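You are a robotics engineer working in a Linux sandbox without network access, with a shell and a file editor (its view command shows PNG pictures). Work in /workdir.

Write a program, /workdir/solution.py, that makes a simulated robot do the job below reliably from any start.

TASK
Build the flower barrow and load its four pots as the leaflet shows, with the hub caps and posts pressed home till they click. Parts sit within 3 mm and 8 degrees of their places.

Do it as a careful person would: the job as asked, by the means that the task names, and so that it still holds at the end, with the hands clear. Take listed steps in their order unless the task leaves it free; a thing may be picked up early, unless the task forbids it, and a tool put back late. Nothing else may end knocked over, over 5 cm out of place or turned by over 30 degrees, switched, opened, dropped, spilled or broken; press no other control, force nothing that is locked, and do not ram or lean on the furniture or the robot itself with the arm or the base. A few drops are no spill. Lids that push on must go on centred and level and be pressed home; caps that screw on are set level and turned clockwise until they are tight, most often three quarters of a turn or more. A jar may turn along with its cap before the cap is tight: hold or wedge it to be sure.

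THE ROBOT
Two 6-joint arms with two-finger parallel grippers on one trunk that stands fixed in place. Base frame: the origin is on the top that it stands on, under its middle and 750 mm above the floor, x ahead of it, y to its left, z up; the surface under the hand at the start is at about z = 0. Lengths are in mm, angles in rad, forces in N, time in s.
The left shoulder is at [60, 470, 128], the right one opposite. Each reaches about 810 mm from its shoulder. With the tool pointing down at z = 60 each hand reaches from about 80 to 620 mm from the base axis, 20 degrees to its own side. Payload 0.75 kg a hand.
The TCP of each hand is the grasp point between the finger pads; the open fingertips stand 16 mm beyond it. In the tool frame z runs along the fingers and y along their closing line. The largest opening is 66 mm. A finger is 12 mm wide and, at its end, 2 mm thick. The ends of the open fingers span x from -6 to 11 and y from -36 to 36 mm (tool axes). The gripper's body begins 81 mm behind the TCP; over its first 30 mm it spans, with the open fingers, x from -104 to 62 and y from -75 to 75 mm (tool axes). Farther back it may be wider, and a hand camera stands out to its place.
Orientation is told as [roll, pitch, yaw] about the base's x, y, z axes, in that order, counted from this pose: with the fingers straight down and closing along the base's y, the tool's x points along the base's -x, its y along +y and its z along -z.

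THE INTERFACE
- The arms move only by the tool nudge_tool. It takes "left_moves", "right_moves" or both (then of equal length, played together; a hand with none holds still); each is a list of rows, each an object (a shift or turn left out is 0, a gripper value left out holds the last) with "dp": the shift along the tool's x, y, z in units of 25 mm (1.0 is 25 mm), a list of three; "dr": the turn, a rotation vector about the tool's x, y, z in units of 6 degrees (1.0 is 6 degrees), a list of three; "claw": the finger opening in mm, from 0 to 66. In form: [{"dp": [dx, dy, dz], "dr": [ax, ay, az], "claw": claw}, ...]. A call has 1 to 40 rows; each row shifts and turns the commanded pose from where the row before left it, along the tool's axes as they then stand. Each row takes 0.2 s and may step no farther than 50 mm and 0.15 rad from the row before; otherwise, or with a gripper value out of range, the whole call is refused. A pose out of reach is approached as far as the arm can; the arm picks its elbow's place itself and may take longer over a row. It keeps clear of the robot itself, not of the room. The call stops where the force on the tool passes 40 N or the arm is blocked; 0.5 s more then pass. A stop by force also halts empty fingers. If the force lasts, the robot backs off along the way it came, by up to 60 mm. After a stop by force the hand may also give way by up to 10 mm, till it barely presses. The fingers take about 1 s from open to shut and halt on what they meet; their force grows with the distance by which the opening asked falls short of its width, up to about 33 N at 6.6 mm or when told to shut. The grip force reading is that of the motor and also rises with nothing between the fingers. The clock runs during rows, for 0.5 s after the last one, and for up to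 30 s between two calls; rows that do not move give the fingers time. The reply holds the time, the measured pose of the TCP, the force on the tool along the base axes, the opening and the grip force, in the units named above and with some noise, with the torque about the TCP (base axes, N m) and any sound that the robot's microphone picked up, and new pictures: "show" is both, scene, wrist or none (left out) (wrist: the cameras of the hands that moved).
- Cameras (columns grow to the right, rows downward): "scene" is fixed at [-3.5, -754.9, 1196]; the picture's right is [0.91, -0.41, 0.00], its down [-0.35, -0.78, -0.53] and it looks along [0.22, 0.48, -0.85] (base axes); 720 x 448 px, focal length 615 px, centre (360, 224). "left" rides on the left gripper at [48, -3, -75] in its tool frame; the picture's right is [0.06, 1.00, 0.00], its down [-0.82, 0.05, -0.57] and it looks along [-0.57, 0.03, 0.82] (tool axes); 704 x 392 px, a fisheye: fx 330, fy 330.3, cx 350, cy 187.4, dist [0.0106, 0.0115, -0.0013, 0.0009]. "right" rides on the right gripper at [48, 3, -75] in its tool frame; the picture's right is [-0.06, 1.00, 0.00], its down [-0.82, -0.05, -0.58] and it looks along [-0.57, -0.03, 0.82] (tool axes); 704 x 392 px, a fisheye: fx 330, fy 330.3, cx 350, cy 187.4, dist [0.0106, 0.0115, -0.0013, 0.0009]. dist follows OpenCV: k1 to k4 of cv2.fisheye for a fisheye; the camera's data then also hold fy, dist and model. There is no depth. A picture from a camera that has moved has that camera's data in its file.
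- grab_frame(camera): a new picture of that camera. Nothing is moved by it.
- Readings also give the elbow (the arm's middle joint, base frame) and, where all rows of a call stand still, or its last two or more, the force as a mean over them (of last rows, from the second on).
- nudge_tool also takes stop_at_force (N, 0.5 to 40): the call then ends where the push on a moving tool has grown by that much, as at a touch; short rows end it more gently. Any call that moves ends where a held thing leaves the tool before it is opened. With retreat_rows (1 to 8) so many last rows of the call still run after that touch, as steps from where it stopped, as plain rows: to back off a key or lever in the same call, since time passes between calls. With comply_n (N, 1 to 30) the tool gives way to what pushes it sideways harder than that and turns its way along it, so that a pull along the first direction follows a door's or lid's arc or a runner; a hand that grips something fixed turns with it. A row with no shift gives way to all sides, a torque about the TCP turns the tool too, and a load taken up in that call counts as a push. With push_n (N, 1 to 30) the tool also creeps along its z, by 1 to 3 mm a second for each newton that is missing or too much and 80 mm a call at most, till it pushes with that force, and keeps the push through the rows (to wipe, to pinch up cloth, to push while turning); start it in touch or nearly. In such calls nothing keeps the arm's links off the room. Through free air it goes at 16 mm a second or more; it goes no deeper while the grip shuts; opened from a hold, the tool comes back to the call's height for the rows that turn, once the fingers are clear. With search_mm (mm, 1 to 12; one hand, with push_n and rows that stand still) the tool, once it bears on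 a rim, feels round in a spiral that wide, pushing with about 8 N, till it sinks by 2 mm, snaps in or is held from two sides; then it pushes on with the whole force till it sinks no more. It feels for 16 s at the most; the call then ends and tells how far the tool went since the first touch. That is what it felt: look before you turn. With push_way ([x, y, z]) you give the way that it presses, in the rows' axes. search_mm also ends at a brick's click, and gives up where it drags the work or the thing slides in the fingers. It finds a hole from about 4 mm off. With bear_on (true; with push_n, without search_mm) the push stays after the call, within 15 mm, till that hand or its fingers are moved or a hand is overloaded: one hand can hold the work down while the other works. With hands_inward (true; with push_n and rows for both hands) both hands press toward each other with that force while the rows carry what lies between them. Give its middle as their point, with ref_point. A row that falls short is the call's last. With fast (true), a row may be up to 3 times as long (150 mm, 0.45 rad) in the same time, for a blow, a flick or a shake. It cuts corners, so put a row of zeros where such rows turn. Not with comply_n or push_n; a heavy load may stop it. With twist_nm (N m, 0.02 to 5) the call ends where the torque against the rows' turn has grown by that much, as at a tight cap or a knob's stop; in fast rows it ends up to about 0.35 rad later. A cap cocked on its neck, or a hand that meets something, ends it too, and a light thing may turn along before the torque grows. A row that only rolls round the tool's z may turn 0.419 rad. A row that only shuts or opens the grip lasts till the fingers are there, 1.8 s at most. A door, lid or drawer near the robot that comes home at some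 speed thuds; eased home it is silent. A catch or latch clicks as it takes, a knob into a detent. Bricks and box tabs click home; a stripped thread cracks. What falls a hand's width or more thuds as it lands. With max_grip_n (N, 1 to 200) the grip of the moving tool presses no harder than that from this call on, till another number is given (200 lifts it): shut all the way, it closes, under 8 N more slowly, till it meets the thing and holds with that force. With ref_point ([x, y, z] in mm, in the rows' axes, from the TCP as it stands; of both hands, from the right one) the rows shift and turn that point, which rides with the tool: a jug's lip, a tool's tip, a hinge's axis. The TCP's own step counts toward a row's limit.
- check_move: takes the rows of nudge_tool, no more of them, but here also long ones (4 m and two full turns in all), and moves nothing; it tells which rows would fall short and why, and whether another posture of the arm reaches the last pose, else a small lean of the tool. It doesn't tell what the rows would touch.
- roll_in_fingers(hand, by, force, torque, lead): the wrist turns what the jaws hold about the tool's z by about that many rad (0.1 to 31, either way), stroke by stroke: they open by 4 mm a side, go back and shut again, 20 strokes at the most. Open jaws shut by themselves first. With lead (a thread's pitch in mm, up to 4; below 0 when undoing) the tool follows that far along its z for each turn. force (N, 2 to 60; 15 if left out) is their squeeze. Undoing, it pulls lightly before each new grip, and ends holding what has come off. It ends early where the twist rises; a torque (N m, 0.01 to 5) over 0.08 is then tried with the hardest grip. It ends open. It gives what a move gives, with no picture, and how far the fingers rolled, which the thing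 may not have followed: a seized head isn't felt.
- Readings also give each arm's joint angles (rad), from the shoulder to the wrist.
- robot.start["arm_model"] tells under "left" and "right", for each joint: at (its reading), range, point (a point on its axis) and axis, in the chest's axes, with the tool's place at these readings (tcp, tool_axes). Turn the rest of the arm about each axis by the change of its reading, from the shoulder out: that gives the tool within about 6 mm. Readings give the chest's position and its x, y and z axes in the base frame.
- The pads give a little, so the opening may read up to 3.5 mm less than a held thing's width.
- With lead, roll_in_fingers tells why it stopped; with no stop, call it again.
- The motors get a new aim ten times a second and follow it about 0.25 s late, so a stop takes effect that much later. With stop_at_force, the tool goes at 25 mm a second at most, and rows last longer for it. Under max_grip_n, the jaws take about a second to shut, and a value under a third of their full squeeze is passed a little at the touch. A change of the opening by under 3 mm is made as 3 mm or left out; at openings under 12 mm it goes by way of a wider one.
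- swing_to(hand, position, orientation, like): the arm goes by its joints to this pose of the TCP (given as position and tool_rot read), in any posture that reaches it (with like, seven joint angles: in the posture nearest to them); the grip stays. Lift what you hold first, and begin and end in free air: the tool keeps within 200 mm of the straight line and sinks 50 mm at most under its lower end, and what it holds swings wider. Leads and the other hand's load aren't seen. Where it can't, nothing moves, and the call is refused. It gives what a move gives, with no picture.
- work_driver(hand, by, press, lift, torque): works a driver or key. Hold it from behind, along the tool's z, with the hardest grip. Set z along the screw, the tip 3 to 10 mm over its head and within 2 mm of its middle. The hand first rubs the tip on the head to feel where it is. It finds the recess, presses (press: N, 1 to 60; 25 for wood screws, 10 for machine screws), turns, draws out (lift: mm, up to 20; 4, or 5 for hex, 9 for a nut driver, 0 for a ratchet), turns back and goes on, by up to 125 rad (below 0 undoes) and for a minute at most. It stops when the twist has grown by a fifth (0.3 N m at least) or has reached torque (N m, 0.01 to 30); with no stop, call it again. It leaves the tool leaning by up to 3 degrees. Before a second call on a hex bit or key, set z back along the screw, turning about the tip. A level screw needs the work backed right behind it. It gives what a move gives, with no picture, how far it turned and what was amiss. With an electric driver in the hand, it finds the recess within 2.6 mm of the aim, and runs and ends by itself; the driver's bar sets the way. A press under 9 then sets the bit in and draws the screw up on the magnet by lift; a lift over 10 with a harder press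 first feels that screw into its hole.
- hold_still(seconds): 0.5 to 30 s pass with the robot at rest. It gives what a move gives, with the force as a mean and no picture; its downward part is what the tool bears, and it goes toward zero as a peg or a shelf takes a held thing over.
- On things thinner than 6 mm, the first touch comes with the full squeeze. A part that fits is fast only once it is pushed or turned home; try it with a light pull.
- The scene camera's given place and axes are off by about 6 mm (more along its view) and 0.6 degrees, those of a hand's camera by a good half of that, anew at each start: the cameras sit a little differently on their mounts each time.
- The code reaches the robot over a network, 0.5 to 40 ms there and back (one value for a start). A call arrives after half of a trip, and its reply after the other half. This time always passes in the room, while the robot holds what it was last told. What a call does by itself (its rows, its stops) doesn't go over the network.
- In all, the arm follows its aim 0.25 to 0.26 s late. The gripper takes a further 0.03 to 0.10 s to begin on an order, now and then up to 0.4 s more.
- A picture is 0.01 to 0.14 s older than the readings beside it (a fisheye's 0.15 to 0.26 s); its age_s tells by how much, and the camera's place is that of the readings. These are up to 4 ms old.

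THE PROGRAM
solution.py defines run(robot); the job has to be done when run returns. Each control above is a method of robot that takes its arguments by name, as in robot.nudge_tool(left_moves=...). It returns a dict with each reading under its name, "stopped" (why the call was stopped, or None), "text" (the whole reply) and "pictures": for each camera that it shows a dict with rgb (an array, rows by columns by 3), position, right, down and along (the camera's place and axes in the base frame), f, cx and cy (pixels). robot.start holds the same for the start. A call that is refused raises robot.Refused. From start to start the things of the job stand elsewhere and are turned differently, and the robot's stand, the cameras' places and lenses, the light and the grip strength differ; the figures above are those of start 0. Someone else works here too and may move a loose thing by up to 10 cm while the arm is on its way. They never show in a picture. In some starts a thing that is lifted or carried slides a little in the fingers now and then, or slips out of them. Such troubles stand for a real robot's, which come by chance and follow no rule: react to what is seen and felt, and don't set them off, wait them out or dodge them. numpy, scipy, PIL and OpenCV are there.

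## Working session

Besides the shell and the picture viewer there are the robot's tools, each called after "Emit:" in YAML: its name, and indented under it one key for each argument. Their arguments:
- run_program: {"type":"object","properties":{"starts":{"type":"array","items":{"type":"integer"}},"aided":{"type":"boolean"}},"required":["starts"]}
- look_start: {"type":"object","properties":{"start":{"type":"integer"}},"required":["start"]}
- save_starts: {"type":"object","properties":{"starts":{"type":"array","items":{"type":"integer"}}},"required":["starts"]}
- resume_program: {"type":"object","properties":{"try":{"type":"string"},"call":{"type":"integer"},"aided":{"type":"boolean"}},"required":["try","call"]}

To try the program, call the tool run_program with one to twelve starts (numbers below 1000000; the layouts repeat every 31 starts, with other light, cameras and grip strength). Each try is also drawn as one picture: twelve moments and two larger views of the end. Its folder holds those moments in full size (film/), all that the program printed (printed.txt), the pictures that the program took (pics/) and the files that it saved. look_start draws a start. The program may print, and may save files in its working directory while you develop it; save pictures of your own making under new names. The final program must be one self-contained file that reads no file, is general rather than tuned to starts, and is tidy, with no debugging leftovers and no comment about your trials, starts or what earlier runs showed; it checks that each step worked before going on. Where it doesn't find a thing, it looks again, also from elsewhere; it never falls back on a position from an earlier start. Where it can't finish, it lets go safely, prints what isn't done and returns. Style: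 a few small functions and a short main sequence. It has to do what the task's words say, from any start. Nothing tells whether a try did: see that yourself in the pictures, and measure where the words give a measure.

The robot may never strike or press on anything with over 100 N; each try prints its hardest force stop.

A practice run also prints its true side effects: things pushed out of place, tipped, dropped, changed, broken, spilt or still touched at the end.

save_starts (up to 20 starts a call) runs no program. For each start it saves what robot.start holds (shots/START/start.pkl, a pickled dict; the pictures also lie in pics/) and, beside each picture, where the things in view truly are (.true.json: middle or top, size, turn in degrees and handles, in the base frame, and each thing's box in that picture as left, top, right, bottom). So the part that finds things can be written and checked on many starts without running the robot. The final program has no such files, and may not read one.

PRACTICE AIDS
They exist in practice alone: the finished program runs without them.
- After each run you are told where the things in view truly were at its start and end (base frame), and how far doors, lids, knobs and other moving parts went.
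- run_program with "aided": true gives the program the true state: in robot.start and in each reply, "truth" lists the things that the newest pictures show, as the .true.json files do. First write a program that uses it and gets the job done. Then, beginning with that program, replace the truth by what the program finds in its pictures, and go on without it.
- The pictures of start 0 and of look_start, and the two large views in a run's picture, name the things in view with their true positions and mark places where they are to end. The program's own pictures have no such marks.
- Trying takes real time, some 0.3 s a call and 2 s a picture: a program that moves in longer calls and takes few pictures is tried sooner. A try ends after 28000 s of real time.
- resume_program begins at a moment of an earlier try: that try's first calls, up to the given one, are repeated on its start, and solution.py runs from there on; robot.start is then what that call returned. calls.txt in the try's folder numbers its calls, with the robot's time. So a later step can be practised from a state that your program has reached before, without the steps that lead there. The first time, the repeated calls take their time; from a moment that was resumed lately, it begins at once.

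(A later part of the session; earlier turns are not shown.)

Emit:
run_program:
  starts: [205,203,212,213,214,215,216,217,218,219,220,221]
  aided: true

```text
start 205: the program ran to its end; ended at 1466 s after 653 calls; force stops 0; side effects: none; picture: runs/029_start205/film.png
truly, at the start (base frame, mm): barrow body middle [293.0, 2.0, 27.0], turned 169.0 degrees; pink wheel middle [355.0, 248.0, 37.0], turned -94.0 degrees; picket rail middle [200.0, 219.0, 28.0], turned -94.0 degrees; pink wheel middle [349.0, 162.0, 37.0], turned -94.0 degrees; picket rail middle [244.0, 216.0, 28.0], turned -94.0 degrees; white flower pot middle [90.0, -291.0, 25.0], turned -38.0 degrees; blue flower pot middle [331.0, -314.0, 25.0], turned 117.0 degrees; yellow flower pot middle [473.0, -201.0, 25.0], turned -177.0 degrees; purple flower pot middle [198.0, -365.0, 25.0], turned -113.0 degrees; striped awning middle [198.0, -110.0, 12.0], turned 179.0 degrees; shop sign middle [295.0, 160.0, 28.0], turned -94.0 degrees; hub cap middle [389.0, -280.0, 8.0], turned -71.0 degrees; awning post middle [304.0, 266.0, 74.0], turned -94.0 degrees; hub cap middle [307.0, -507.0, 8.0], turned 117.0 degrees; awning post middle [299.0, 212.0, 74.0], turned -94.0 degrees; drilled block middle [274.0, 214.0, 10.0], turned -94.0 degrees
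truly, at the end (base frame, mm): barrow body middle [301.0, -1.0, 27.0], turned 168.0 degrees; pink wheel middle [387.0, 39.0, 29.0], turned -12.0 degrees; picket rail middle [328.0, 26.0, 62.0], turned 168.0 degrees; pink wheel middle [364.0, -71.0, 29.0], turned 168.0 degrees; picket rail middle [315.0, -36.0, 62.0], turned 168.0 degrees; white flower pot middle [395.0, -21.0, 70.0], turned 16.0 degrees; blue flower pot middle [346.0, -11.0, 70.0], turned -160.0 degrees; yellow flower pot middle [297.0, 0.0, 70.0], turned -177.0 degrees; purple flower pot middle [249.0, 11.0, 70.0], turned 171.0 degrees; striped awning middle [322.0, -4.0, 160.0], turned -12.0 degrees; shop sign middle [322.0, -4.0, 179.0], turned -12.0 degrees; hub cap middle [361.0, -84.0, 30.0], turned -12.0 degrees; awning post middle [216.0, 17.0, 108.0], turned -116.0 degrees; hub cap middle [390.0, 51.0, 30.0], turned -12.0 degrees; awning post middle [427.0, -27.0, 108.0], turned 138.0 degrees; drilled block middle [275.0, 214.0, 10.0], turned -94.0 degrees
END | jobs 14 failed [] calls 653 looks 154 t 1466 real 1781 cpu 81
pecks WWCCWBYPRRPPAS
drops []
troubles ["81:fingers didn't close on the awning", '198:right arm was stopped in row 23 (right hand): ', "276:cap 2 isn't where it was"]

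start 203: the program ran to its end; ended at 1203 s after 576 calls; force stops 0; side effects: none; picture: runs/029_start203/film.png
truly, at the start (base frame, mm): barrow body middle [331.0, -43.0, 27.0], turned 80.0 degrees; pink wheel middle [338.0, 410.0, 37.0], turned -54.0 degrees; picket rail middle [239.0, 287.0, 28.0], turned -54.0 degrees; pink wheel middle [389.0, 341.0, 37.0], turned -54.0 degrees; picket rail middle [275.0, 314.0, 28.0], turned -54.0 degrees; white flower pot middle [63.0, -84.0, 25.0], turned 11.0 degrees; blue flower pot middle [410.0, -263.0, 25.0], turned -110.0 degrees; yellow flower pot middle [281.0, -235.0, 25.0], turned 53.0 degrees; purple flower pot middle [177.0, -41.0, 25.0], turned 119.0 degrees; striped awning middle [424.0, -400.0, 12.0], turned -2.0 degrees; shop sign middle [350.0, 304.0, 28.0], turned -54.0 degrees; hub cap middle [424.0, -147.0, 8.0], turned 60.0 degrees; awning post middle [287.0, 390.0, 74.0], turned -54.0 degrees; hub cap middle [103.0, -199.0, 8.0], turned 12.0 degrees; awning post middle [319.0, 346.0, 74.0], turned -54.0 degrees; flower barrow leaflet middle [560.0, 95.0, 133.0], turned -92.0 degrees
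truly, at the end (base frame, mm): barrow body middle [248.0, -19.0, 27.0], turned -33.0 degrees; pink wheel middle [154.0, -24.0, 29.0], turned 147.0 degrees; picket rail middle [213.0, -34.0, 62.0], turned 147.0 degrees; pink wheel middle [215.0, 70.0, 29.0], turned 147.0 degrees; picket rail middle [248.0, 19.0, 62.0], turned 147.0 degrees; white flower pot middle [168.0, 33.0, 70.0], turned 44.0 degrees; blue flower pot middle [209.0, 5.0, 70.0], turned -107.0 degrees; yellow flower pot middle [251.0, -21.0, 70.0], turned 50.0 degrees; purple flower pot middle [293.0, -49.0, 70.0], turned 180.0 degrees; striped awning middle [231.0, -7.0, 160.0], turned -33.0 degrees; shop sign middle [231.0, -7.0, 179.0], turned 147.0 degrees; hub cap middle [222.0, 80.0, 30.0], turned -33.0 degrees; awning post middle [321.0, -66.0, 108.0], turned -63.0 degrees; hub cap middle [147.0, -35.0, 30.0], turned -33.0 degrees; flower barrow leaflet middle [560.0, 95.0, 133.0], turned -92.0 degrees; drilled block middle [299.0, 331.0, 10.0], turned -54.0 degrees
END | jobs 14 failed [] calls 576 looks 126 t 1203 real 1365 cpu 48
pecks WWCCWBYPRRPPAS
drops []
troubles []

start 212: the program ran to its end; ended at 1542 s after 722 calls; force stops 0; side effects: none; picture: runs/029_start212/film.png
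truly, at the start (base frame, mm): barrow body middle [310.0, -79.0, 27.0], turned 13.0 degrees; pink wheel middle [406.0, 229.0, 37.0], turned -99.0 degrees; picket rail middle [248.0, 212.0, 28.0], turned -99.0 degrees; pink wheel middle [393.0, 144.0, 37.0], turned -99.0 degrees; picket rail middle [293.0, 205.0, 28.0], turned -99.0 degrees; white flower pot middle [272.0, -267.0, 25.0], turned -93.0 degrees; blue flower pot middle [140.0, 74.0, 25.0], turned 117.0 degrees; yellow flower pot middle [77.0, -62.0, 25.0], turned -108.0 degrees; purple flower pot middle [233.0, -364.0, 25.0], turned 44.0 degrees; striped awning middle [456.0, -375.0, 12.0], turned 175.0 degrees; shop sign middle [339.0, 146.0, 28.0], turned -99.0 degrees; hub cap middle [369.0, -233.0, 8.0], turned -129.0 degrees; awning post middle [356.0, 251.0, 74.0], turned -99.0 degrees; hub cap middle [127.0, -236.0, 8.0], turned 129.0 degrees; awning post middle [347.0, 197.0, 74.0], turned -99.0 degrees; drilled block middle [322.0, 201.0, 10.0], turned -99.0 degrees
truly, at the end (base frame, mm): barrow body middle [247.0, -12.0, 27.0], turned 19.0 degrees; pink wheel middle [194.0, -91.0, 29.0], turned 19.0 degrees; picket rail middle [237.0, -49.0, 62.0], turned -161.0 degrees; pink wheel middle [156.0, 16.0, 29.0], turned 19.0 degrees; picket rail middle [216.0, 11.0, 62.0], turned 19.0 degrees; white flower pot middle [155.0, -45.0, 70.0], turned -98.0 degrees; blue flower pot middle [203.0, -28.0, 70.0], turned 19.0 degrees; yellow flower pot middle [250.0, -12.0, 70.0], turned -130.0 degrees; purple flower pot middle [297.0, 5.0, 70.0], turned 178.0 degrees; striped awning middle [227.0, -20.0, 160.0], turned 19.0 degrees; shop sign middle [339.0, 146.0, 28.0], turned -99.0 degrees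; hub cap middle [198.0, -102.0, 30.0], turned -161.0 degrees; awning post middle [329.0, 17.0, 108.0], turned -175.0 degrees; hub cap middle [152.0, 28.0, 30.0], turned -161.0 degrees; awning post middle [125.0, -55.0, 108.0], turned -131.0 degrees; drilled block middle [322.0, 201.0, 10.0], turned -99.0 degrees
END | jobs 13 failed ['sign'] calls 722 looks 155 t 1542 real 1797 cpu 85
pecks WWCCWBYPRRPPA
drops []
troubles ['90:right arm was stopped in row 6 (right hand): t', '120:right arm was stopped in row 6 (right hand): t', '630:e is no way to fit the sign', '642:e is no way to fit the sign', '650:e is no way to fit the sign', '659:e is no way to fit the sign', '667:e is no way to fit the sign', '674:e is no way to fit the sign', '681:e is no way to fit the sign', '690:e is no way to fit the sign']

start 213: the program ran to its end; ended at 1284 s after 622 calls; force stops 0; side effects: none; picture: runs/029_start213/film.png
truly, at the start (base frame, mm): barrow body middle [276.0, 9.0, 27.0], turned 81.0 degrees; pink wheel middle [446.0, 366.0, 37.0], turned -92.0 degrees; picket rail middle [292.0, 332.0, 28.0], turned -92.0 degrees; pink wheel middle [443.0, 280.0, 37.0], turned -92.0 degrees; picket rail middle [337.0, 331.0, 28.0], turned -92.0 degrees; white flower pot middle [71.0, -113.0, 25.0], turned 56.0 degrees; blue flower pot middle [186.0, -192.0, 25.0], turned -160.0 degrees; yellow flower pot middle [340.0, -193.0, 25.0], turned 152.0 degrees; purple flower pot middle [404.0, 35.0, 25.0], turned 13.0 degrees; striped awning middle [340.0, -371.0, 12.0], turned -100.0 degrees; shop sign middle [390.0, 276.0, 28.0], turned -92.0 degrees; hub cap middle [152.0, -247.0, 8.0], turned -85.0 degrees; awning post middle [394.0, 383.0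, 74.0], turned -92.0 degrees; hub cap middle [146.0, -37.0, 8.0], turned -79.0 degrees; awning post middle [392.0, 328.0, 74.0], turned -92.0 degrees; drilled block middle [367.0, 329.0, 10.0], turned -92.0 degrees
truly, at the end (base frame, mm): barrow body middle [251.0, -13.0, 27.0], turned -32.0 degrees; pink wheel middle [157.0, -21.0, 29.0], turned -32.0 degrees; picket rail middle [216.0, -29.0, 62.0], turned 148.0 degrees; pink wheel middle [216.0, 75.0, 29.0], turned 148.0 degrees; picket rail middle [250.0, 26.0, 62.0], turned -31.0 degrees; white flower pot middle [169.0, 38.0, 70.0], turned 60.0 degrees; blue flower pot middle [212.0, 10.0, 70.0], turned -160.0 degrees; yellow flower pot middle [254.0, -15.0, 70.0], turned 157.0 degrees; purple flower pot middle [296.0, -40.0, 70.0], turned -45.0 degrees; striped awning middle [233.0, -1.0, 160.0], turned -32.0 degrees; shop sign middle [233.0, -1.0, 179.0], turned -32.0 degrees; hub cap middle [150.0, -32.0, 30.0], turned 148.0 degrees; awning post middle [325.0, -58.0, 108.0], turned -31.0 degrees; hub cap middle [222.0, 86.0, 30.0], turned 148.0 degrees; awning post middle [141.0, 55.0, 108.0], turned 178.0 degrees; flower barrow leaflet middle [571.0, -14.0, 133.0], turned -90.0 degrees
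END | jobs 14 failed [] calls 622 looks 135 t 1284 real 1587 cpu 50
pecks WWCCWBYPRRPpPaAS
drops []
troubles []

start 214: the program ran to its end; ended at 1298 s after 603 calls; force stops 0; side effects: none; picture: runs/029_start214/film.png
truly, at the start (base frame, mm): barrow body middle [270.0, 45.0, 27.0], turned -18.0 degrees; pink wheel middle [442.0, 275.0, 37.0], turned -114.0 degrees; picket rail middle [286.0, 301.0, 28.0], turned -114.0 degrees; pink wheel middle [407.0, 196.0, 37.0], turned -114.0 degrees; picket rail middle [327.0, 282.0, 28.0], turned -114.0 degrees; white flower pot middle [425.0, -386.0, 25.0], turned -90.0 degrees; blue flower pot middle [363.0, -311.0, 25.0], turned 6.0 degrees; yellow flower pot middle [73.0, -143.0, 25.0], turned -108.0 degrees; purple flower pot middle [250.0, -141.0, 25.0], turned 164.0 degrees; striped awning middle [447.0, -204.0, 12.0], turned -89.0 degrees; shop sign middle [356.0, 212.0, 28.0], turned -114.0 degrees; hub cap middle [534.0, -315.0, 8.0], turned 126.0 degrees; awning post middle [400.0, 310.0, 74.0], turned -114.0 degrees; hub cap middle [349.0, -406.0, 8.0], turned 111.0 degrees; awning post middle [378.0, 260.0, 74.0], turned -114.0 degrees; flower barrow leaflet middle [614.0, -37.0, 133.0], turned -87.0 degrees
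truly, at the end (base frame, mm): barrow body middle [209.0, 21.0, 27.0], turned 168.0 degrees; pink wheel middle [295.0, 60.0, 29.0], turned 168.0 degrees; picket rail middle [236.0, 48.0, 62.0], turned 168.0 degrees; pink wheel middle [271.0, -51.0, 29.0], turned 168.0 degrees; picket rail middle [222.0, -15.0, 62.0], turned 168.0 degrees; white flower pot middle [302.0, 0.0, 70.0], turned 32.0 degrees; blue flower pot middle [253.0, 10.0, 70.0], turned 10.0 degrees; yellow flower pot middle [204.0, 21.0, 70.0], turned -106.0 degrees; purple flower pot middle [156.0, 32.0, 70.0], turned 158.0 degrees; striped awning middle [229.0, 16.0, 160.0], turned 168.0 degrees; shop sign middle [229.0, 16.0, 179.0], turned -12.0 degrees; hub cap middle [298.0, 72.0, 30.0], turned 168.0 degrees; awning post middle [124.0, 40.0, 108.0], turned -87.0 degrees; hub cap middle [268.0, -63.0, 30.0], turned 168.0 degrees; awning post middle [335.0, -7.0, 108.0], turned -147.0 degrees; drilled block middle [351.0, 271.0, 10.0], turned -115.0 degrees
END | jobs 14 failed [] calls 601 looks 130 t 1298 real 1599 cpu 50
pecks WWCcCWBYPRRPPAS
drops []
troubles ["89:right arm can't go straight to its goal"]

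start 215: the program ran to its end; ended at 1401 s after 651 calls; force stops 0; side effects: none; picture: runs/029_start215/film.png
truly, at the start (base frame, mm): barrow body middle [271.0, 56.0, 27.0], turned -14.0 degrees; pink wheel middle [375.0, 344.0, 37.0], turned -71.0 degrees; picket rail middle [244.0, 256.0, 28.0], turned -71.0 degrees; pink wheel middle [404.0, 263.0, 37.0], turned -71.0 degrees; picket rail middle [287.0, 271.0, 28.0], turned -71.0 degrees; white flower pot middle [266.0, -273.0, 25.0], turned 121.0 degrees; blue flower pot middle [405.0, -249.0, 25.0], turned 102.0 degrees; yellow flower pot middle [292.0, -348.0, 25.0], turned -175.0 degrees; purple flower pot middle [149.0, -325.0, 25.0], turned -67.0 degrees; striped awning middle [438.0, -425.0, 12.0], turned 100.0 degrees; shop sign middle [356.0, 240.0, 28.0], turned -71.0 degrees; hub cap middle [375.0, -128.0, 8.0], turned -78.0 degrees; awning post middle [321.0, 341.0, 74.0], turned -71.0 degrees; hub cap middle [326.0, -66.0, 8.0], turned 158.0 degrees; awning post middle [339.0, 289.0, 74.0], turned -71.0 degrees; drilled block middle [315.0, 281.0, 10.0], turned -71.0 degrees
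truly, at the end (base frame, mm): barrow body middle [210.0, 12.0, 27.0], turned -148.0 degrees; pink wheel middle [244.0, 100.0, 29.0], turned 32.0 degrees; picket rail middle [211.0, 50.0, 62.0], turned -148.0 degrees; pink wheel middle [304.0, 5.0, 29.0], turned 32.0 degrees; picket rail middle [245.0, -3.0, 62.0], turned 32.0 degrees; white flower pot middle [290.0, 63.0, 70.0], turned 89.0 degrees; blue flower pot middle [248.0, 36.0, 70.0], turned 13.0 degrees; yellow flower pot middle [206.0, 9.0, 70.0], turned 145.0 degrees; purple flower pot middle [165.0, -17.0, 70.0], turned -127.0 degrees; striped awning middle [228.0, 24.0, 160.0], turned 32.0 degrees; shop sign middle [228.0, 24.0, 179.0], turned 32.0 degrees; hub cap middle [311.0, -6.0, 30.0], turned -148.0 degrees; awning post middle [136.0, -34.0, 108.0], turned -148.0 degrees; hub cap middle [237.0, 111.0, 30.0], turned 32.0 degrees; awning post middle [319.0, 81.0, 108.0], turned -103.0 degrees; drilled block middle [316.0, 281.0, 10.0], turned -71.0 degrees
END | jobs 14 failed [] calls 648 looks 140 t 1401 real 1689 cpu 60
pecks WWCcCWBYPRRPPAS
drops []
troubles ['204:right arm was short of its goal', '214:right arm has met something', "566:awning isn't where it was"]

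start 216: the program ran to its end; ended at 2130 s after 935 calls; force stops 0; side effects: none; picture: runs/029_start216/film.png
truly, at the start (base frame, mm): barrow body middle [248.0, 19.0, 27.0], turned -28.0 degrees; pink wheel middle [387.0, 320.0, 37.0], turned -93.0 degrees; picket rail middle [232.0, 287.0, 28.0], turned -93.0 degrees; pink wheel middle [383.0, 234.0, 37.0], turned -93.0 degrees; picket rail middle [277.0, 285.0, 28.0], turned -93.0 degrees; white flower pot middle [253.0, -237.0, 25.0], turned 98.0 degrees; blue flower pot middle [37.0, -325.0, 25.0], turned -146.0 degrees; yellow flower pot middle [221.0, -121.0, 25.0], turned -2.0 degrees; purple flower pot middle [319.0, -216.0, 25.0], turned 162.0 degrees; striped awning middle [395.0, -293.0, 12.0], turned -88.0 degrees; shop sign middle [329.0, 231.0, 28.0], turned -93.0 degrees; hub cap middle [312.0, -149.0, 8.0], turned -40.0 degrees; awning post middle [334.0, 337.0, 74.0], turned -93.0 degrees; hub cap middle [221.0, -302.0, 8.0], turned 86.0 degrees; awning post middle [332.0, 282.0, 74.0], turned -93.0 degrees; drilled block middle [307.0, 284.0, 10.0], turned -93.0 degrees
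truly, at the end (base frame, mm): barrow body middle [249.0, -17.0, 27.0], turned -17.0 degrees; pink wheel middle [159.0, -48.0, 29.0], turned -17.0 degrees; picket rail middle [179.0, 300.0, 3.0], turned -85.0 degrees; pink wheel middle [192.0, 59.0, 29.0], turned -17.0 degrees; picket rail middle [238.0, 20.0, 62.0], turned -17.0 degrees; white flower pot middle [157.0, 10.0, 70.0], turned 104.0 degrees; blue flower pot middle [204.0, -3.0, 70.0], turned 112.0 degrees; yellow flower pot middle [252.0, -19.0, 70.0], turned -3.0 degrees; purple flower pot middle [300.0, -33.0, 70.0], turned 160.0 degrees; striped awning middle [229.0, -11.0, 160.0], turned 163.0 degrees; shop sign middle [229.0, -10.0, 179.0], turned 163.0 degrees; hub cap middle [196.0, 71.0, 30.0], turned -17.0 degrees; awning post middle [332.0, -42.0, 108.0], turned 163.0 degrees; hub cap middle [156.0, -61.0, 30.0], turned -17.0 degrees; awning post middle [125.0, 21.0, 108.0], turned -167.0 degrees; flower barrow leaflet middle [554.0, 34.0, 133.0], turned -92.0 degrees
END | jobs 13 failed ['rail 1'] calls 935 looks 238 t 2130 real 2233 cpu 170
pecks WWccccccccCCWBYPRPPaAS
drops []
troubles ["288:cap 1 didn't go in", "497:rail 1 isn't where it was", "529:rail 1 isn't where it was", '547:and can get at the rail 1', '556:and can get at the rail 1', "577:rail 1 isn't where it was", "597:rail 1 isn't where it was", "630:rail 1 isn't where it was", "651:rail 1 isn't where it was", '670:and can get at the rail 1']

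start 217: the program ran to its end; ended at 1160 s after 546 calls; force stops 0; side effects: none; picture: runs/029_start217/film.png
truly, at the start (base frame, mm): barrow body middle [295.0, 32.0, 27.0], turned 60.0 degrees; pink wheel middle [322.0, 354.0, 37.0], turned -81.0 degrees; picket rail middle [178.0, 290.0, 28.0], turned -81.0 degrees; pink wheel middle [336.0, 269.0, 37.0], turned -81.0 degrees; picket rail middle [222.0, 297.0, 28.0], turned -81.0 degrees; white flower pot middle [552.0, -317.0, 25.0], turned -94.0 degrees; blue flower pot middle [259.0, -207.0, 25.0], turned -89.0 degrees; yellow flower pot middle [336.0, -190.0, 25.0], turned 88.0 degrees; purple flower pot middle [204.0, -441.0, 25.0], turned -74.0 degrees; striped awning middle [446.0, -295.0, 12.0], turned -97.0 degrees; shop sign middle [285.0, 254.0, 28.0], turned -81.0 degrees; hub cap middle [301.0, -273.0, 8.0], turned -86.0 degrees; awning post middle [268.0, 360.0, 74.0], turned -81.0 degrees; hub cap middle [237.0, -272.0, 8.0], turned 31.0 degrees; awning post middle [276.0, 306.0, 74.0], turned -81.0 degrees; drilled block middle [252.0, 302.0, 10.0], turned -81.0 degrees
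truly, at the end (base frame, mm): barrow body middle [245.0, -8.0, 27.0], turned -32.0 degrees; pink wheel middle [151.0, -15.0, 29.0], turned -32.0 degrees; picket rail middle [210.0, -24.0, 62.0], turned 148.0 degrees; pink wheel middle [211.0, 80.0, 29.0], turned 148.0 degrees; picket rail middle [244.0, 30.0, 62.0], turned 148.0 degrees; white flower pot middle [164.0, 42.0, 70.0], turned -100.0 degrees; blue flower pot middle [207.0, 16.0, 70.0], turned -87.0 degrees; yellow flower pot middle [248.0, -11.0, 70.0], turned 81.0 degrees; purple flower pot middle [290.0, -37.0, 70.0], turned 51.0 degrees; striped awning middle [227.0, 3.0, 160.0], turned -32.0 degrees; shop sign middle [227.0, 2.0, 179.0], turned -32.0 degrees; hub cap middle [218.0, 91.0, 30.0], turned 148.0 degrees; awning post middle [319.0, -54.0, 108.0], turned -167.0 degrees; hub cap middle [144.0, -26.0, 30.0], turned 148.0 degrees; awning post middle [136.0, 61.0, 108.0], turned -78.0 degrees; drilled block middle [250.0, 302.0, 10.0], turned -81.0 degrees
END | jobs 14 failed [] calls 546 looks 125 t 1160 real 1313 cpu 45
pecks WWCCWBYPRRPPAS
drops []
troubles []

start 218: the program ran to its end; ended at 1184 s after 567 calls; force stops 0; side effects: none; picture: runs/029_start218/film.png
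truly, at the start (base frame, mm): barrow body middle [353.0, 11.0, 27.0], turned 132.0 degrees; pink wheel middle [391.0, 317.0, 37.0], turned -78.0 degrees; picket rail middle [249.0, 247.0, 28.0], turned -78.0 degrees; pink wheel middle [408.0, 233.0, 37.0], turned -78.0 degrees; picket rail middle [293.0, 256.0, 28.0], turned -78.0 degrees; white flower pot middle [416.0, -464.0, 25.0], turned -160.0 degrees; blue flower pot middle [201.0, -404.0, 25.0], turned 80.0 degrees; yellow flower pot middle [235.0, -318.0, 25.0], turned -172.0 degrees; purple flower pot middle [254.0, -247.0, 25.0], turned 85.0 degrees; striped awning middle [418.0, -325.0, 12.0], turned -15.0 degrees; shop sign middle [358.0, 216.0, 28.0], turned -78.0 degrees; hub cap middle [178.0, 164.0, 8.0], turned 112.0 degrees; awning post middle [336.0, 321.0, 74.0], turned -78.0 degrees; hub cap middle [178.0, -162.0, 8.0], turned 137.0 degrees; awning post middle [347.0, 267.0, 74.0], turned -78.0 degrees; drilled block middle [323.0, 262.0, 10.0], turned -78.0 degrees
truly, at the end (base frame, mm): barrow body middle [248.0, -19.0, 27.0], turned -32.0 degrees; pink wheel middle [154.0, -26.0, 29.0], turned -32.0 degrees; picket rail middle [213.0, -35.0, 62.0], turned 148.0 degrees; pink wheel middle [214.0, 69.0, 29.0], turned 149.0 degrees; picket rail middle [247.0, 20.0, 62.0], turned 148.0 degrees; white flower pot middle [167.0, 32.0, 70.0], turned -158.0 degrees; blue flower pot middle [208.0, 5.0, 70.0], turned -158.0 degrees; yellow flower pot middle [251.0, -21.0, 70.0], turned -173.0 degrees; purple flower pot middle [293.0, -48.0, 70.0], turned 79.0 degrees; striped awning middle [231.0, -7.0, 160.0], turned -32.0 degrees; shop sign middle [231.0, -7.0, 179.0], turned 148.0 degrees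; hub cap middle [221.0, 80.0, 30.0], turned 148.0 degrees; awning post middle [322.0, -65.0, 108.0], turned -164.0 degrees; hub cap middle [147.0, -37.0, 30.0], turned -32.0 degrees; awning post middle [139.0, 50.0, 108.0], turned -78.0 degrees; drilled block middle [322.0, 262.0, 10.0], turned -79.0 degrees
END | jobs 14 failed [] calls 567 looks 126 t 1184 real 1333 cpu 44
pecks WwWCCWBYPRRPPAS
drops []
troubles []

start 219: the program ran to its end; ended at 1598 s after 576 calls; force stops 0; side effects: none; picture: runs/029_start219/film.png
truly, at the start (base frame, mm): barrow body middle [334.0, -77.0, 27.0], turned -73.0 degrees; pink wheel middle [318.0, 231.0, 37.0], turned -116.0 degrees; picket rail middle [163.0, 261.0, 28.0], turned -116.0 degrees; pink wheel middle [280.0, 154.0, 37.0], turned -116.0 degrees; picket rail middle [203.0, 242.0, 28.0], turned -116.0 degrees; white flower pot middle [237.0, -509.0, 25.0], turned -62.0 degrees; blue flower pot middle [126.0, -108.0, 25.0], turned -173.0 degrees; yellow flower pot middle [210.0, -19.0, 25.0], turned -166.0 degrees; purple flower pot middle [182.0, -305.0, 25.0], turned -29.0 degrees; striped awning middle [395.0, -370.0, 12.0], turned -90.0 degrees; shop sign middle [230.0, 171.0, 28.0], turned -116.0 degrees; hub cap middle [280.0, -388.0, 8.0], turned -132.0 degrees; awning post middle [277.0, 267.0, 74.0], turned -116.0 degrees; hub cap middle [110.0, -362.0, 8.0], turned -28.0 degrees; awning post middle [253.0, 218.0, 74.0], turned -116.0 degrees; drilled block middle [230.0, 229.0, 10.0], turned -116.0 degrees
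truly, at the end (base frame, mm): barrow body middle [209.0, 17.0, 27.0], turned 165.0 degrees; pink wheel middle [297.0, 51.0, 29.0], turned 165.0 degrees; picket rail middle [162.0, 262.0, 28.0], turned -116.0 degrees; pink wheel middle [268.0, -57.0, 30.0], turned 164.0 degrees; picket rail middle [203.0, 242.0, 28.0], turned -116.0 degrees; white flower pot middle [237.0, -509.0, 25.0], turned -62.0 degrees; blue flower pot middle [126.0, -108.0, 25.0], turned -173.0 degrees; yellow flower pot middle [119.0, -214.0, 25.0], turned -156.0 degrees; purple flower pot middle [120.0, -333.0, 19.0], turned -62.0 degrees; striped awning middle [395.0, -370.0, 12.0], turned -90.0 degrees; shop sign middle [230.0, 172.0, 28.0], turned -116.0 degrees; hub cap middle [280.0, -388.0, 8.0], turned -132.0 degrees; awning post middle [276.0, 268.0, 74.0], turned -116.0 degrees; hub cap middle [111.0, -364.0, 8.0], turned -32.0 degrees; awning post middle [252.0, 218.0, 74.0], turned -116.0 degrees; little flower pot middle [275.0, 455.0, 19.0], turned -90.0 degrees
EXC Trouble('the right arm was short of its goal') | jobs 2 failed ['cap 1'] calls 575 looks 197 t 1598 real 1698 cpu 194
pecks WW
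drops []
troubles ["187:fingers didn't close on the cap 1", "245:cap 1 can't be found", "303:cap 1 can't be found", '338:right arm was short of its goal', '353:right arm was short of its goal', "413:cap 1 can't be found", "473:cap 1 can't be found", '486:right arm was short of its goal', '497:right arm was short of its goal', "556:cap 1 can't be found"]

start 220: the program ran to its end; ended at 1387 s after 659 calls; force stops 0; side effects: none; picture: runs/029_start220/film.png
truly, at the start (base frame, mm): barrow body middle [229.0, 86.0, 27.0], turned 171.0 degrees; pink wheel middle [355.0, 362.0, 37.0], turned -90.0 degrees; picket rail middle [202.0, 323.0, 28.0], turned -90.0 degrees; pink wheel middle [354.0, 276.0, 37.0], turned -90.0 degrees; picket rail middle [247.0, 323.0, 28.0], turned -90.0 degrees; white flower pot middle [139.0, -323.0, 25.0], turned -143.0 degrees; blue flower pot middle [172.0, -32.0, 25.0], turned 43.0 degrees; yellow flower pot middle [230.0, -185.0, 25.0], turned 180.0 degrees; purple flower pot middle [152.0, -215.0, 25.0], turned -94.0 degrees; striped awning middle [437.0, -228.0, 12.0], turned 102.0 degrees; shop sign middle [301.0, 270.0, 28.0], turned -90.0 degrees; hub cap middle [259.0, -266.0, 8.0], turned -152.0 degrees; awning post middle [302.0, 377.0, 74.0], turned -90.0 degrees; hub cap middle [272.0, -61.0, 8.0], turned -77.0 degrees; awning post middle [302.0, 322.0, 74.0], turned -90.0 degrees; drilled block middle [277.0, 322.0, 10.0], turned -90.0 degrees
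truly, at the end (base frame, mm): barrow body middle [246.0, -19.0, 27.0], turned -34.0 degrees; pink wheel middle [152.0, -23.0, 29.0], turned -34.0 degrees; picket rail middle [211.0, -33.0, 62.0], turned 146.0 degrees; pink wheel middle [214.0, 70.0, 29.0], turned 147.0 degrees; picket rail middle [246.0, 20.0, 62.0], turned 146.0 degrees; white flower pot middle [166.0, 34.0, 70.0], turned 147.0 degrees; blue flower pot middle [208.0, 6.0, 70.0], turned -68.0 degrees; yellow flower pot middle [249.0, -21.0, 70.0], turned -176.0 degrees; purple flower pot middle [290.0, -49.0, 70.0], turned -102.0 degrees; striped awning middle [229.0, -7.0, 160.0], turned -34.0 degrees; shop sign middle [229.0, -7.0, 179.0], turned 147.0 degrees; hub cap middle [222.0, 81.0, 30.0], turned 146.0 degrees; awning post middle [319.0, -67.0, 108.0], turned -93.0 degrees; hub cap middle [145.0, -34.0, 30.0], turned 146.0 degrees; drilled block middle [277.0, 321.0, 10.0], turned -90.0 degrees; flower barrow leaflet middle [619.0, 0.0, 133.0], turned -90.0 degrees
END | jobs 14 failed [] calls 659 looks 150 t 1387 real 1664 cpu 75
pecks WWCCWBYPRRPPaAS
drops []
troubles ["96:body isn't where it was", "232:cap 1 isn't where it was"]

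start 221: the program ran to its end; ended at 1251 s after 575 calls; force stops 0; side effects: none; picture: runs/029_start221/film.png
truly, at the start (base frame, mm): barrow body middle [343.0, -136.0, 27.0], turned -12.0 degrees; pink wheel middle [332.0, 252.0, 37.0], turned -94.0 degrees; picket rail middle [177.0, 222.0, 28.0], turned -94.0 degrees; pink wheel middle [327.0, 166.0, 37.0], turned -94.0 degrees; picket rail middle [222.0, 219.0, 28.0], turned -94.0 degrees; white flower pot middle [95.0, -90.0, 25.0], turned -125.0 degrees; blue flower pot middle [435.0, -411.0, 25.0], turned -92.0 degrees; yellow flower pot middle [446.0, -334.0, 25.0], turned 88.0 degrees; purple flower pot middle [112.0, -310.0, 25.0], turned 51.0 degrees; striped awning middle [349.0, -511.0, 12.0], turned -170.0 degrees; shop sign middle [273.0, 164.0, 28.0], turned -94.0 degrees; hub cap middle [174.0, -260.0, 8.0], turned 39.0 degrees; awning post middle [281.0, 270.0, 74.0], turned -94.0 degrees; hub cap middle [315.0, -291.0, 8.0], turned 106.0 degrees; awning post middle [277.0, 215.0, 74.0], turned -94.0 degrees; pot house middle [425.0, 490.0, 27.0], turned -115.0 degrees
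truly, at the end (base frame, mm): barrow body middle [216.0, 14.0, 27.0], turned 167.0 degrees; pink wheel middle [303.0, 51.0, 29.0], turned -13.0 degrees; picket rail middle [244.0, 41.0, 62.0], turned 167.0 degrees; pink wheel middle [277.0, -58.0, 29.0], turned 167.0 degrees; picket rail middle [229.0, -22.0, 62.0], turned 167.0 degrees; white flower pot middle [309.0, -9.0, 70.0], turned -132.0 degrees; blue flower pot middle [261.0, 3.0, 70.0], turned -155.0 degrees; yellow flower pot middle [212.0, 14.0, 70.0], turned 11.0 degrees; purple flower pot middle [163.0, 26.0, 70.0], turned 8.0 degrees; striped awning middle [237.0, 10.0, 160.0], turned -13.0 degrees; shop sign middle [237.0, 10.0, 179.0], turned -13.0 degrees; hub cap middle [274.0, -70.0, 30.0], turned 167.0 degrees; awning post middle [131.0, 34.0, 108.0], turned -43.0 degrees; hub cap middle [306.0, 64.0, 30.0], turned -13.0 degrees; awning post middle [341.0, -16.0, 108.0], turned -102.0 degrees; drilled block middle [251.0, 218.0, 10.0], turned -94.0 degrees
END | jobs 14 failed [] calls 575 looks 127 t 1251 real 1458 cpu 48
pecks WWCCWBYPRRPpPAS
drops []
troubles []
```

```bash
cd /workdir; ls; wc -l src/*.py; cat lv.sh; cat lr.sh
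```

```text
build.sh
chk.py
crop.py
ctx.py
dev
lg.py
lr.sh
lv.sh
mm.py
mont.py
pics
runs
sheet.py
shots
solution.py
solution_028.py
src
src_012
src_019
src_022
src_023
src_023b
src_024
src_026
src_027
src_028
src_v1
start0
sv.py
tab.py
v
   107 src/a_geometry.py
   226 src/b_shapes.py
   149 src/c_vision.py
   244 src/d_arm.py
   306 src/e_things.py
   179 src/fa_seeing.py
   304 src/fb_finding.py
   347 src/g_skills.py
   292 src/h_plans.py
   133 src/i_main.py
  2287 total
#!/bin/sh
# lv.sh RUN START PATTERN NLINES
grep -A${4:-60} -m1 -e "$3" /workdir/runs/$1_start$2/log.txt | cut -c1-5,12- | sed -e 's/  */ /g' -e 's/\[ /[/g' -e 's/ \]/]/g' -e 's/-0\. /0 /g' -e 's/-0\.\]/0]/g' -e 's/est-true //' -e 's/rot \[[^]]*\] //' | cut -c1-${5:-150}
#!/bin/sh
# lr.sh RUN START FROM TO [width]
awk -v a=$3 -v b=$4 '$1>=a && $1<=b' /workdir/runs/$1_start$2/log.txt | cut -c1-5,12- | sed -e 's/  */ /g' -e 's/\[ /[/g' -e 's/ \]/]/g' -e 's/-0\. /0 /g' -e 's/-0\.\]/0]/g' -e 's/est-true //' -e 's/rot \[[^]]*\] //' | cut -c1-${5:-150}
```

```bash
cd /workdir; cat src/h_plans.py
```

```text
# ---------------------------------------------------------------- planning

class Job:
    """A part and its seat on a base, the force to feel for that with, and where and how hard to hold the deck down."""

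    def __init__(self, name, seat, base="body", touch=7, steady_at=(), weight=14):
        self.name, self.seat, self.base, self.touch, self.steady_at, self.weight = name, seat, base, touch, steady_at, weight
        self.on_body = seat if base == "body" else AWNING_SEAT @ seat


def on_axle(side, out):
    return shift(-55, side * out, 30) @ spin("x", -90 * side)


AWNING_SEAT = shift(z=148.1)
OVER_AXLE = ((-50, 0, 54), (-50, 22, 54), (-50, -22, 54), (0, 0, 54))
HANDLE_END = ((108, 0, 54), (104, 26, 54), (104, -26, 54))
RIDGE = ((-60, 0, 171), (88, 0, 171))
JOBS = [Job("wheel 1", on_axle(1, 56.3), touch=6, steady_at=OVER_AXLE, weight=18),
        Job("wheel 2", on_axle(-1, 56.3), touch=6, steady_at=OVER_AXLE, weight=18),
        Job("cap 1", on_axle(1, 60.5), touch=6.5, steady_at=OVER_AXLE, weight=29),
        Job("cap 2", on_axle(-1, 60.5), touch=6.5, steady_at=OVER_AXLE, weight=29),
        Job("white pot", shift(-75, 0, 45)), Job("blue pot", shift(-25, 0, 45)),
        Job("yellow pot", shift(25, 0, 45)), Job("purple pot", shift(75, 0, 45)),
        Job("rail 1", shift(0, -32, 54)), Job("rail 2", shift(0, 32, 54)),
        Job("post 1", shift(-108, 0, 54), steady_at=HANDLE_END), Job("post 2", shift(108, 0, 54)),
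        Job("awning", AWNING_SEAT, touch=3.5), Job("sign", shift(z=23), base="awning", touch=4)]
PUSH_FITS = 4
MIDDLE = shift(230)
NO_BALLS = np.zeros((0, 4))


class Way:
    """A way to handle a part: the arm and its hold, the part's spins where it is taken and put, and the other hand's hold."""

    def __init__(self, arm, hold, width, drawback):
        self.arm, self.hold, self.width, self.drawback = arm, hold, width, drawback
        self.taken = self.put = np.eye(4)
        self.steadying = self.filled = None

    def rate_take(self, room, kind, pose):
        poses = [(take_poses(pose @ s @ self.hold), s) for s in kind.spins]
        score, self.taken = max(((ease(self.arm, room, tools, self.width + kind.play), s) for tools, s in poses), key=first)
        return score

    def puts(self, room, kind, place):
        """Yields (ease, spin) for each way round that the part can be put in its place."""
        for s in kind.spins:
            score = ease(self.arm, room, put_poses(kind, place, s @ self.hold), self.width + 7)
            if score >= 0:
                yield score, s

    def take(self, cell, part, lodged=False):
        """Takes the part, unless it is lodged out of where it is, and gives it the axes that it will have in its place."""
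        part.local = part.local @ self.taken @ inverse(self.put)
        cell.park(self.arm.mate)
        if part.parent is not self.arm:
            take_hold(cell, self.arm, part, self.put @ self.hold, self.width)
            if not lodged:
                lift(self.arm)


def all_ways(cell, kind):
    return [Way(arm, *way) for arm, way in product(cell.arms, kind.grips)]


def takes(cell, part, without=()):
    """(ease, way) for each way to have a part in a hand."""
    if part.parent in cell.arms:
        return [(30, Way(part.parent, inverse(part.local), part.parent.width, 0))]
    room = Room([thing for thing in cell.standing(without) if thing is not part])
    ways = [(way.rate_take(room, part.kind, part.pose), way) for way in all_ways(cell, part.kind) if not cell.load(way.arm)]
    return [way for way in ways if way[0] >= 0]


def clearance(one, other):
    """The gap between the larger balls of two arms."""
    one, other = one[one[:, 3] > 4], other[other[:, 3] > 4]
    return (cdist(one[:, :3], other[:, :3]) - one[:, 3:] - other[:, 3]).min() - 6


class Site:
    """The body at a pose among other things."""

    def __init__(self, pose, things):
        self.pose, self.around, self.room = pose, Room(things), Room(things + [Thing("body", BODY, pose)])
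        self.steadyings = cache(self.find_steadyings)

    def find_steadyings(self, arm, spots):
        """The ways, best first, to press on the barrow at one of these spots: (ease, hold, balls that the arm fills)."""
        ways = []
        for (rank, spot), tilt, s in product(enumerate(spots), (0, 20, -20, 38, -38), ROUND[::3]):
            hold = shift(*spot) @ s @ grip((0, 0, 4.5 + abs(tilt) / 20), tilt)
            poses = [self.pose @ hold, backed_off(self.pose @ hold, 1.5)]
            score = ease(arm, self.around, poses, 0) * (1 - rank / 12 - abs(tilt) / 200)
            if score > 0:
                ways.append((score, hold, arm.filled(poses, 0)))
        return sorted(ways, key=first, reverse=True) if spots else [(99, None, None)]

    def rate_fitting(self, job, kind, way, enough=99):
        """How well a part can be fitted this way, with the other hand's help; notes the best spin and help in the way."""
        best, place = -1.0, self.pose @ job.on_body
        for score, s in way.puts(self.room, kind, place):
            if score > best:
                tools = put_poses(kind, place, s @ way.hold)
                filled = way.arm.filled(tools, way.width + 7)
                filled = np.vstack([filled, move_balls(backed_off(tools[0], 3) @ inverse(tools[0]), filled[-len(filled) // 3:])])
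            for its_score, hold, balls in self.steadyings(way.arm.mate, job.steady_at):
                joint_score = min(score, its_score)
                if joint_score <= best:
                    break
                joint_score = joint_score if hold is None else min(joint_score, 2 * clearance(filled, balls))
                if joint_score > max(0, best):
                    best, way.put, way.steadying, way.filled = joint_score, s, hold, filled
            if best > enough:
                break
        return best


def site_of(cell, job):
    """The body where it stands. The fingers fit between the pots, so these don't count for a rail."""
    part, body = cell[job.name], cell["body"]
    pots = [cell[name] for name in POTS if part.kind is RAIL and cell[name].parent is body]
    return Site(body.pose, [thing for thing in cell.standing([part] + pots) if thing is not body])


def plan_job(cell, job, lodged):
    """The best way to take a part and fit it, or None."""
    part, site, ways = cell[job.name], site_of(cell, job), []
    for take, way in [(30, way) for way in all_ways(cell, part.kind)] if lodged else takes(cell, part):
        put = site.rate_fitting(job, part.kind, way)
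        way.taken = way.put if lodged else way.taken
        if put >= 0:
            ways.append((min(take, put) + put / 4 - way.drawback, way))
    return max(ways, key=first, default=(0, None))[1]


def rate_site(site, jobs, takers):
    """How well the jobs can be done at a site, and the balls that the hands then fill."""
    scores, filled = [], []
    for job in jobs:
        kind, ways = takers[job.name]
        best = (-1.0, None)
        for way in ways:
            share = 1 - way.drawback / 80
            if best[0] < 22 * share:
                best = max(best, (site.rate_fitting(job, kind, way, 24) * share, way.filled), key=first)
        if best[0] < 4:
            return -99, None
        scores.append(best[0])
        filled.append(best[1])
    return min(scores) + np.mean(scores) / 2, np.vstack(filled)


def takers_of(cell, job):
    """The part's kind, and the ways to hold it in its turn, also those that need it moved first."""
    part, gone = cell[job.name], [cell["body"]] + [cell[j.name] for j in JOBS[:JOBS.index(job)]]
    direct = [way for score, way in takes(cell, part, gone) if score > 3]
    moved = [Way(way.arm, way.hold, way.width, way.drawback + 30) for way in all_ways(cell, part.kind)]
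    return part.kind, sorted(direct + moved * (part.parent is None or not direct), key=lambda way: way.drawback)


def in_the_way(things, spot):
    barrow = Room([Thing("barrow", BARROW, spot)])
    return [t for t in things if t.parent is None and barrow.gap_to(t, t.pose) < (45 if t.kind is AWNING else 20)]


def make_room(cell, needed=NO_BALLS):
    """Stands the body where the jobs that are left can be done, clear of the needed balls, after clearing that spot."""
    body, jobs = cell["body"], JOBS[len(cell.done):]
    things, takers, rated = cell.standing([body]), {job.name: takers_of(cell, job) for job in jobs}, []
    spots = [shift(x, y) @ spin("z", a) for x, y, a in product(range(170, 320, 20), range(-110, 71, 20), range(0, 360, 15))]
    spots.sort(key=lambda spot: norm((spot - MIDDLE)[:2, 3] * [1, 1.3]) + 90 * abs(spot[1, 0]))
    for spot in [level(body.pose)] + spots:
        blocking = in_the_way(things, spot)
        if all(t.kind.grips for t in blocking) and Room([], needed).gap_to(Thing("barrow", BARROW), spot) > 0:
            score, filled = rate_site(Site(spot, [t for t in things if t not in blocking]), jobs, takers)
            if score > 0:
                drawback = 4 * len(blocking) + apart(spot, MIDDLE) / 15 + 2 * (apart(spot, level(body.pose)) > 0.01)
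                rated.append((score - drawback, spot, blocking, filled))
        if len(rated) == 16:
            break
    if not rated:
        raise Trouble("there is no room to work on the barrow")
    _, spot, blocking, filled = max(rated, key=first)
    for thing in sorted(blocking, key=lambda t: t.kind is AWNING):
        move(cell, thing, lambda: free_spots(cell, thing, spot, filled))
    if body.parent or apart(spot, level(body.pose)) > 0.01:
        move(cell, body, lambda: [spot])


def free_spots(cell, thing, barrow_at, filled=NO_BALLS, near=(280, -260)):
    """Yields poses, best first, in which a loose thing can lie clear of everything."""
    room = Room(cell.standing([thing]) + [Thing("barrow", BARROW, barrow_at)], filled)
    for rest in thing.kind.rests:
        turns = range(0, 180, 30) if thing.kind.pegs.size != 3 else [0] if rest[2, 2] == 1 else range(0, 360, 45)
        spots = [shift(x, y) @ spin("z", a) @ rest for x, y, a in product(range(120, 500, 25), range(-440, 300, 25), turns)]
        spots = sorted(((room.gap_to(thing, spot), spot) for spot in spots), key=lambda way: apart(way[1], shift(*near)) / 12 - min(60, way[0]))
        yield from [spot for gap, spot in spots if gap > 25][:300]


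def carry(cell, thing, spots):
    """Picks a thing up and stands it on the first of these spots that can be reached; tells whether there was one."""
    room, ways = Room(cell.standing([thing])), takes(cell, thing)
    for spot in spots if ways else ():
        puts = [(min(take, put) - way.drawback, way, s) for take, way in ways for put, s in way.puts(room, thing.kind, spot) if put > 3]
        if puts:
            _, way, way.put = max(puts, key=first)
            way.take(cell, thing)
            set_down(cell, way.arm, thing, spot)
            return True
    return False


def empty_hands(cell, but=None):
    """Puts down whatever else the hands hold."""
    for arm in cell.arms:
        load = cell.load(arm)
        if load not in (None, but) and not carry(cell, load, free_spots(cell, load, cell["body"].pose)):
            shed(cell, arm)


def move(cell, thing, spots):
    """Carries a thing to one of the spots that a function gives, after emptying the hands if need be."""
    if not carry(cell, thing, spots()):
        empty_hands(cell, thing)
        if not carry(cell, thing, spots()):
            raise Trouble(f"the {thing.name} can't be moved")


def meeting_poses(giver, given, taken):
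    """The poses of a part, in the air between the arms, at which hands with these two holds can meet."""
    down, across = unit(given[:3, 2] + taken[:3, 2]), unit(given[:3, 2] - taken[:3, 2]) * giver.side
    axes = np.eye(4)
    axes[:3, :3] = [np.cross(across, -down), across, -down]
    spots = product(((220, 0), (240, -150)), (170, 270, 335), (0, 25, -25)) if abs(given[:3, 2] @ taken[:3, 2]) < 0.6 else ()
    return [shift(*spot, z) @ spin("z", a) @ axes for spot, z, a in spots]


def hand_over(cell, part, wanted):
    """Passes a part to the other hand, which takes it in one of the wanted ways; tells whether that could be done."""
    room, kind, meetings = Room(cell.standing([part])), part.kind, []
    for (take, give), way, s in product(takes(cell, part), wanted, kind.spins[::len(kind.spins) // 12 + 1]):
        given, taken = give.taken @ give.hold, s @ way.hold
        if way.arm is give.arm.mate and norm(apply(given, PINCH) - apply(taken, PINCH)) > 30:
            for pose in meeting_poses(give.arm, given, taken):
                giving, taking = [pose @ given, backed_off(pose @ given, 1.3)], take_poses(pose @ taken)
                score = min(take, ease(give.arm, room, giving, OPEN), ease(way.arm, room, taking, OPEN))
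                if score > 0 and room.gap(move_balls(pose, kind.balls)) > 25:
                    score = min(score, 12 + 2 * clearance(give.arm.filled(giving, give.width), way.arm.filled(taking, way.width)))
                    meetings.append((score - way.drawback / 2 - pose[2, 3] / 100, score, give, way, taken, pose))
    _, score, give, way, taken, pose = max(meetings, key=first, default=[0] * 6)
    if score > 0:
        give.put = give.taken
        give.take(cell, part)
        cell.travel(give.arm, pose @ inverse(part.local))
        sight_load(cell, give.arm.look(), part)
        take_hold(cell, way.arm, part, taken, way.width)
        withdraw(give.arm, give.width + 16)
    return score > 0


def set_free(cell, part):
    """Moves the thing that keeps the hands from a part."""
    body, loose = cell["body"], [thing for thing in cell.standing([part]) if thing.parent is None and thing.kind.grips]
    for thing in sorted(loose, key=lambda thing: Room([thing]).gap_to(part, part.pose))[:3]:
        for _, way in sorted(takes(cell, part, [thing]), key=first)[-1:]:
            needed = way.arm.filled(take_poses(part.pose @ way.taken @ way.hold), OPEN)
            needed = np.vstack([needed, move_balls(part.pose, part.kind.balls) + [0, 0, 0, 40]])
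            return make_room(cell, needed) if thing is body else move(cell, thing, lambda: free_spots(cell, thing, body.pose, needed))
    raise Trouble(f"no hand can get at the {part.name}")


def make_way(cell, job):
    """Lays the part elsewhere, passes it to the other hand or moves other things, so that a job becomes possible."""
    part, site, body = cell[job.name], site_of(cell, job), cell["body"]
    if not takes(cell, part):
        return set_free(cell, part)
    wanted = [way for way in all_ways(cell, part.kind) if site.rate_fitting(job, part.kind, way, 15) > 2]
    if not wanted:
        return make_room(cell)
    room, near = Room(cell.standing([part])), (200, np.mean([way.arm.shoulder[1] for way in wanted]) / 3)
    spots = free_spots(cell, part, body.pose, near=near) if part.kind not in (RAIL, SIGN) else ()
    handy = (spot for spot in spots if any(way.rate_take(room, part.kind, spot) > 10 for way in wanted))
    if carry(cell, part, handy) or hand_over(cell, part, wanted):
        return None
    if part.parent in cell.arms:
        return empty_hands(cell)
    if part.parent or not carry(cell, part, free_spots(cell, part, body.pose)):
        return make_room(cell)
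```

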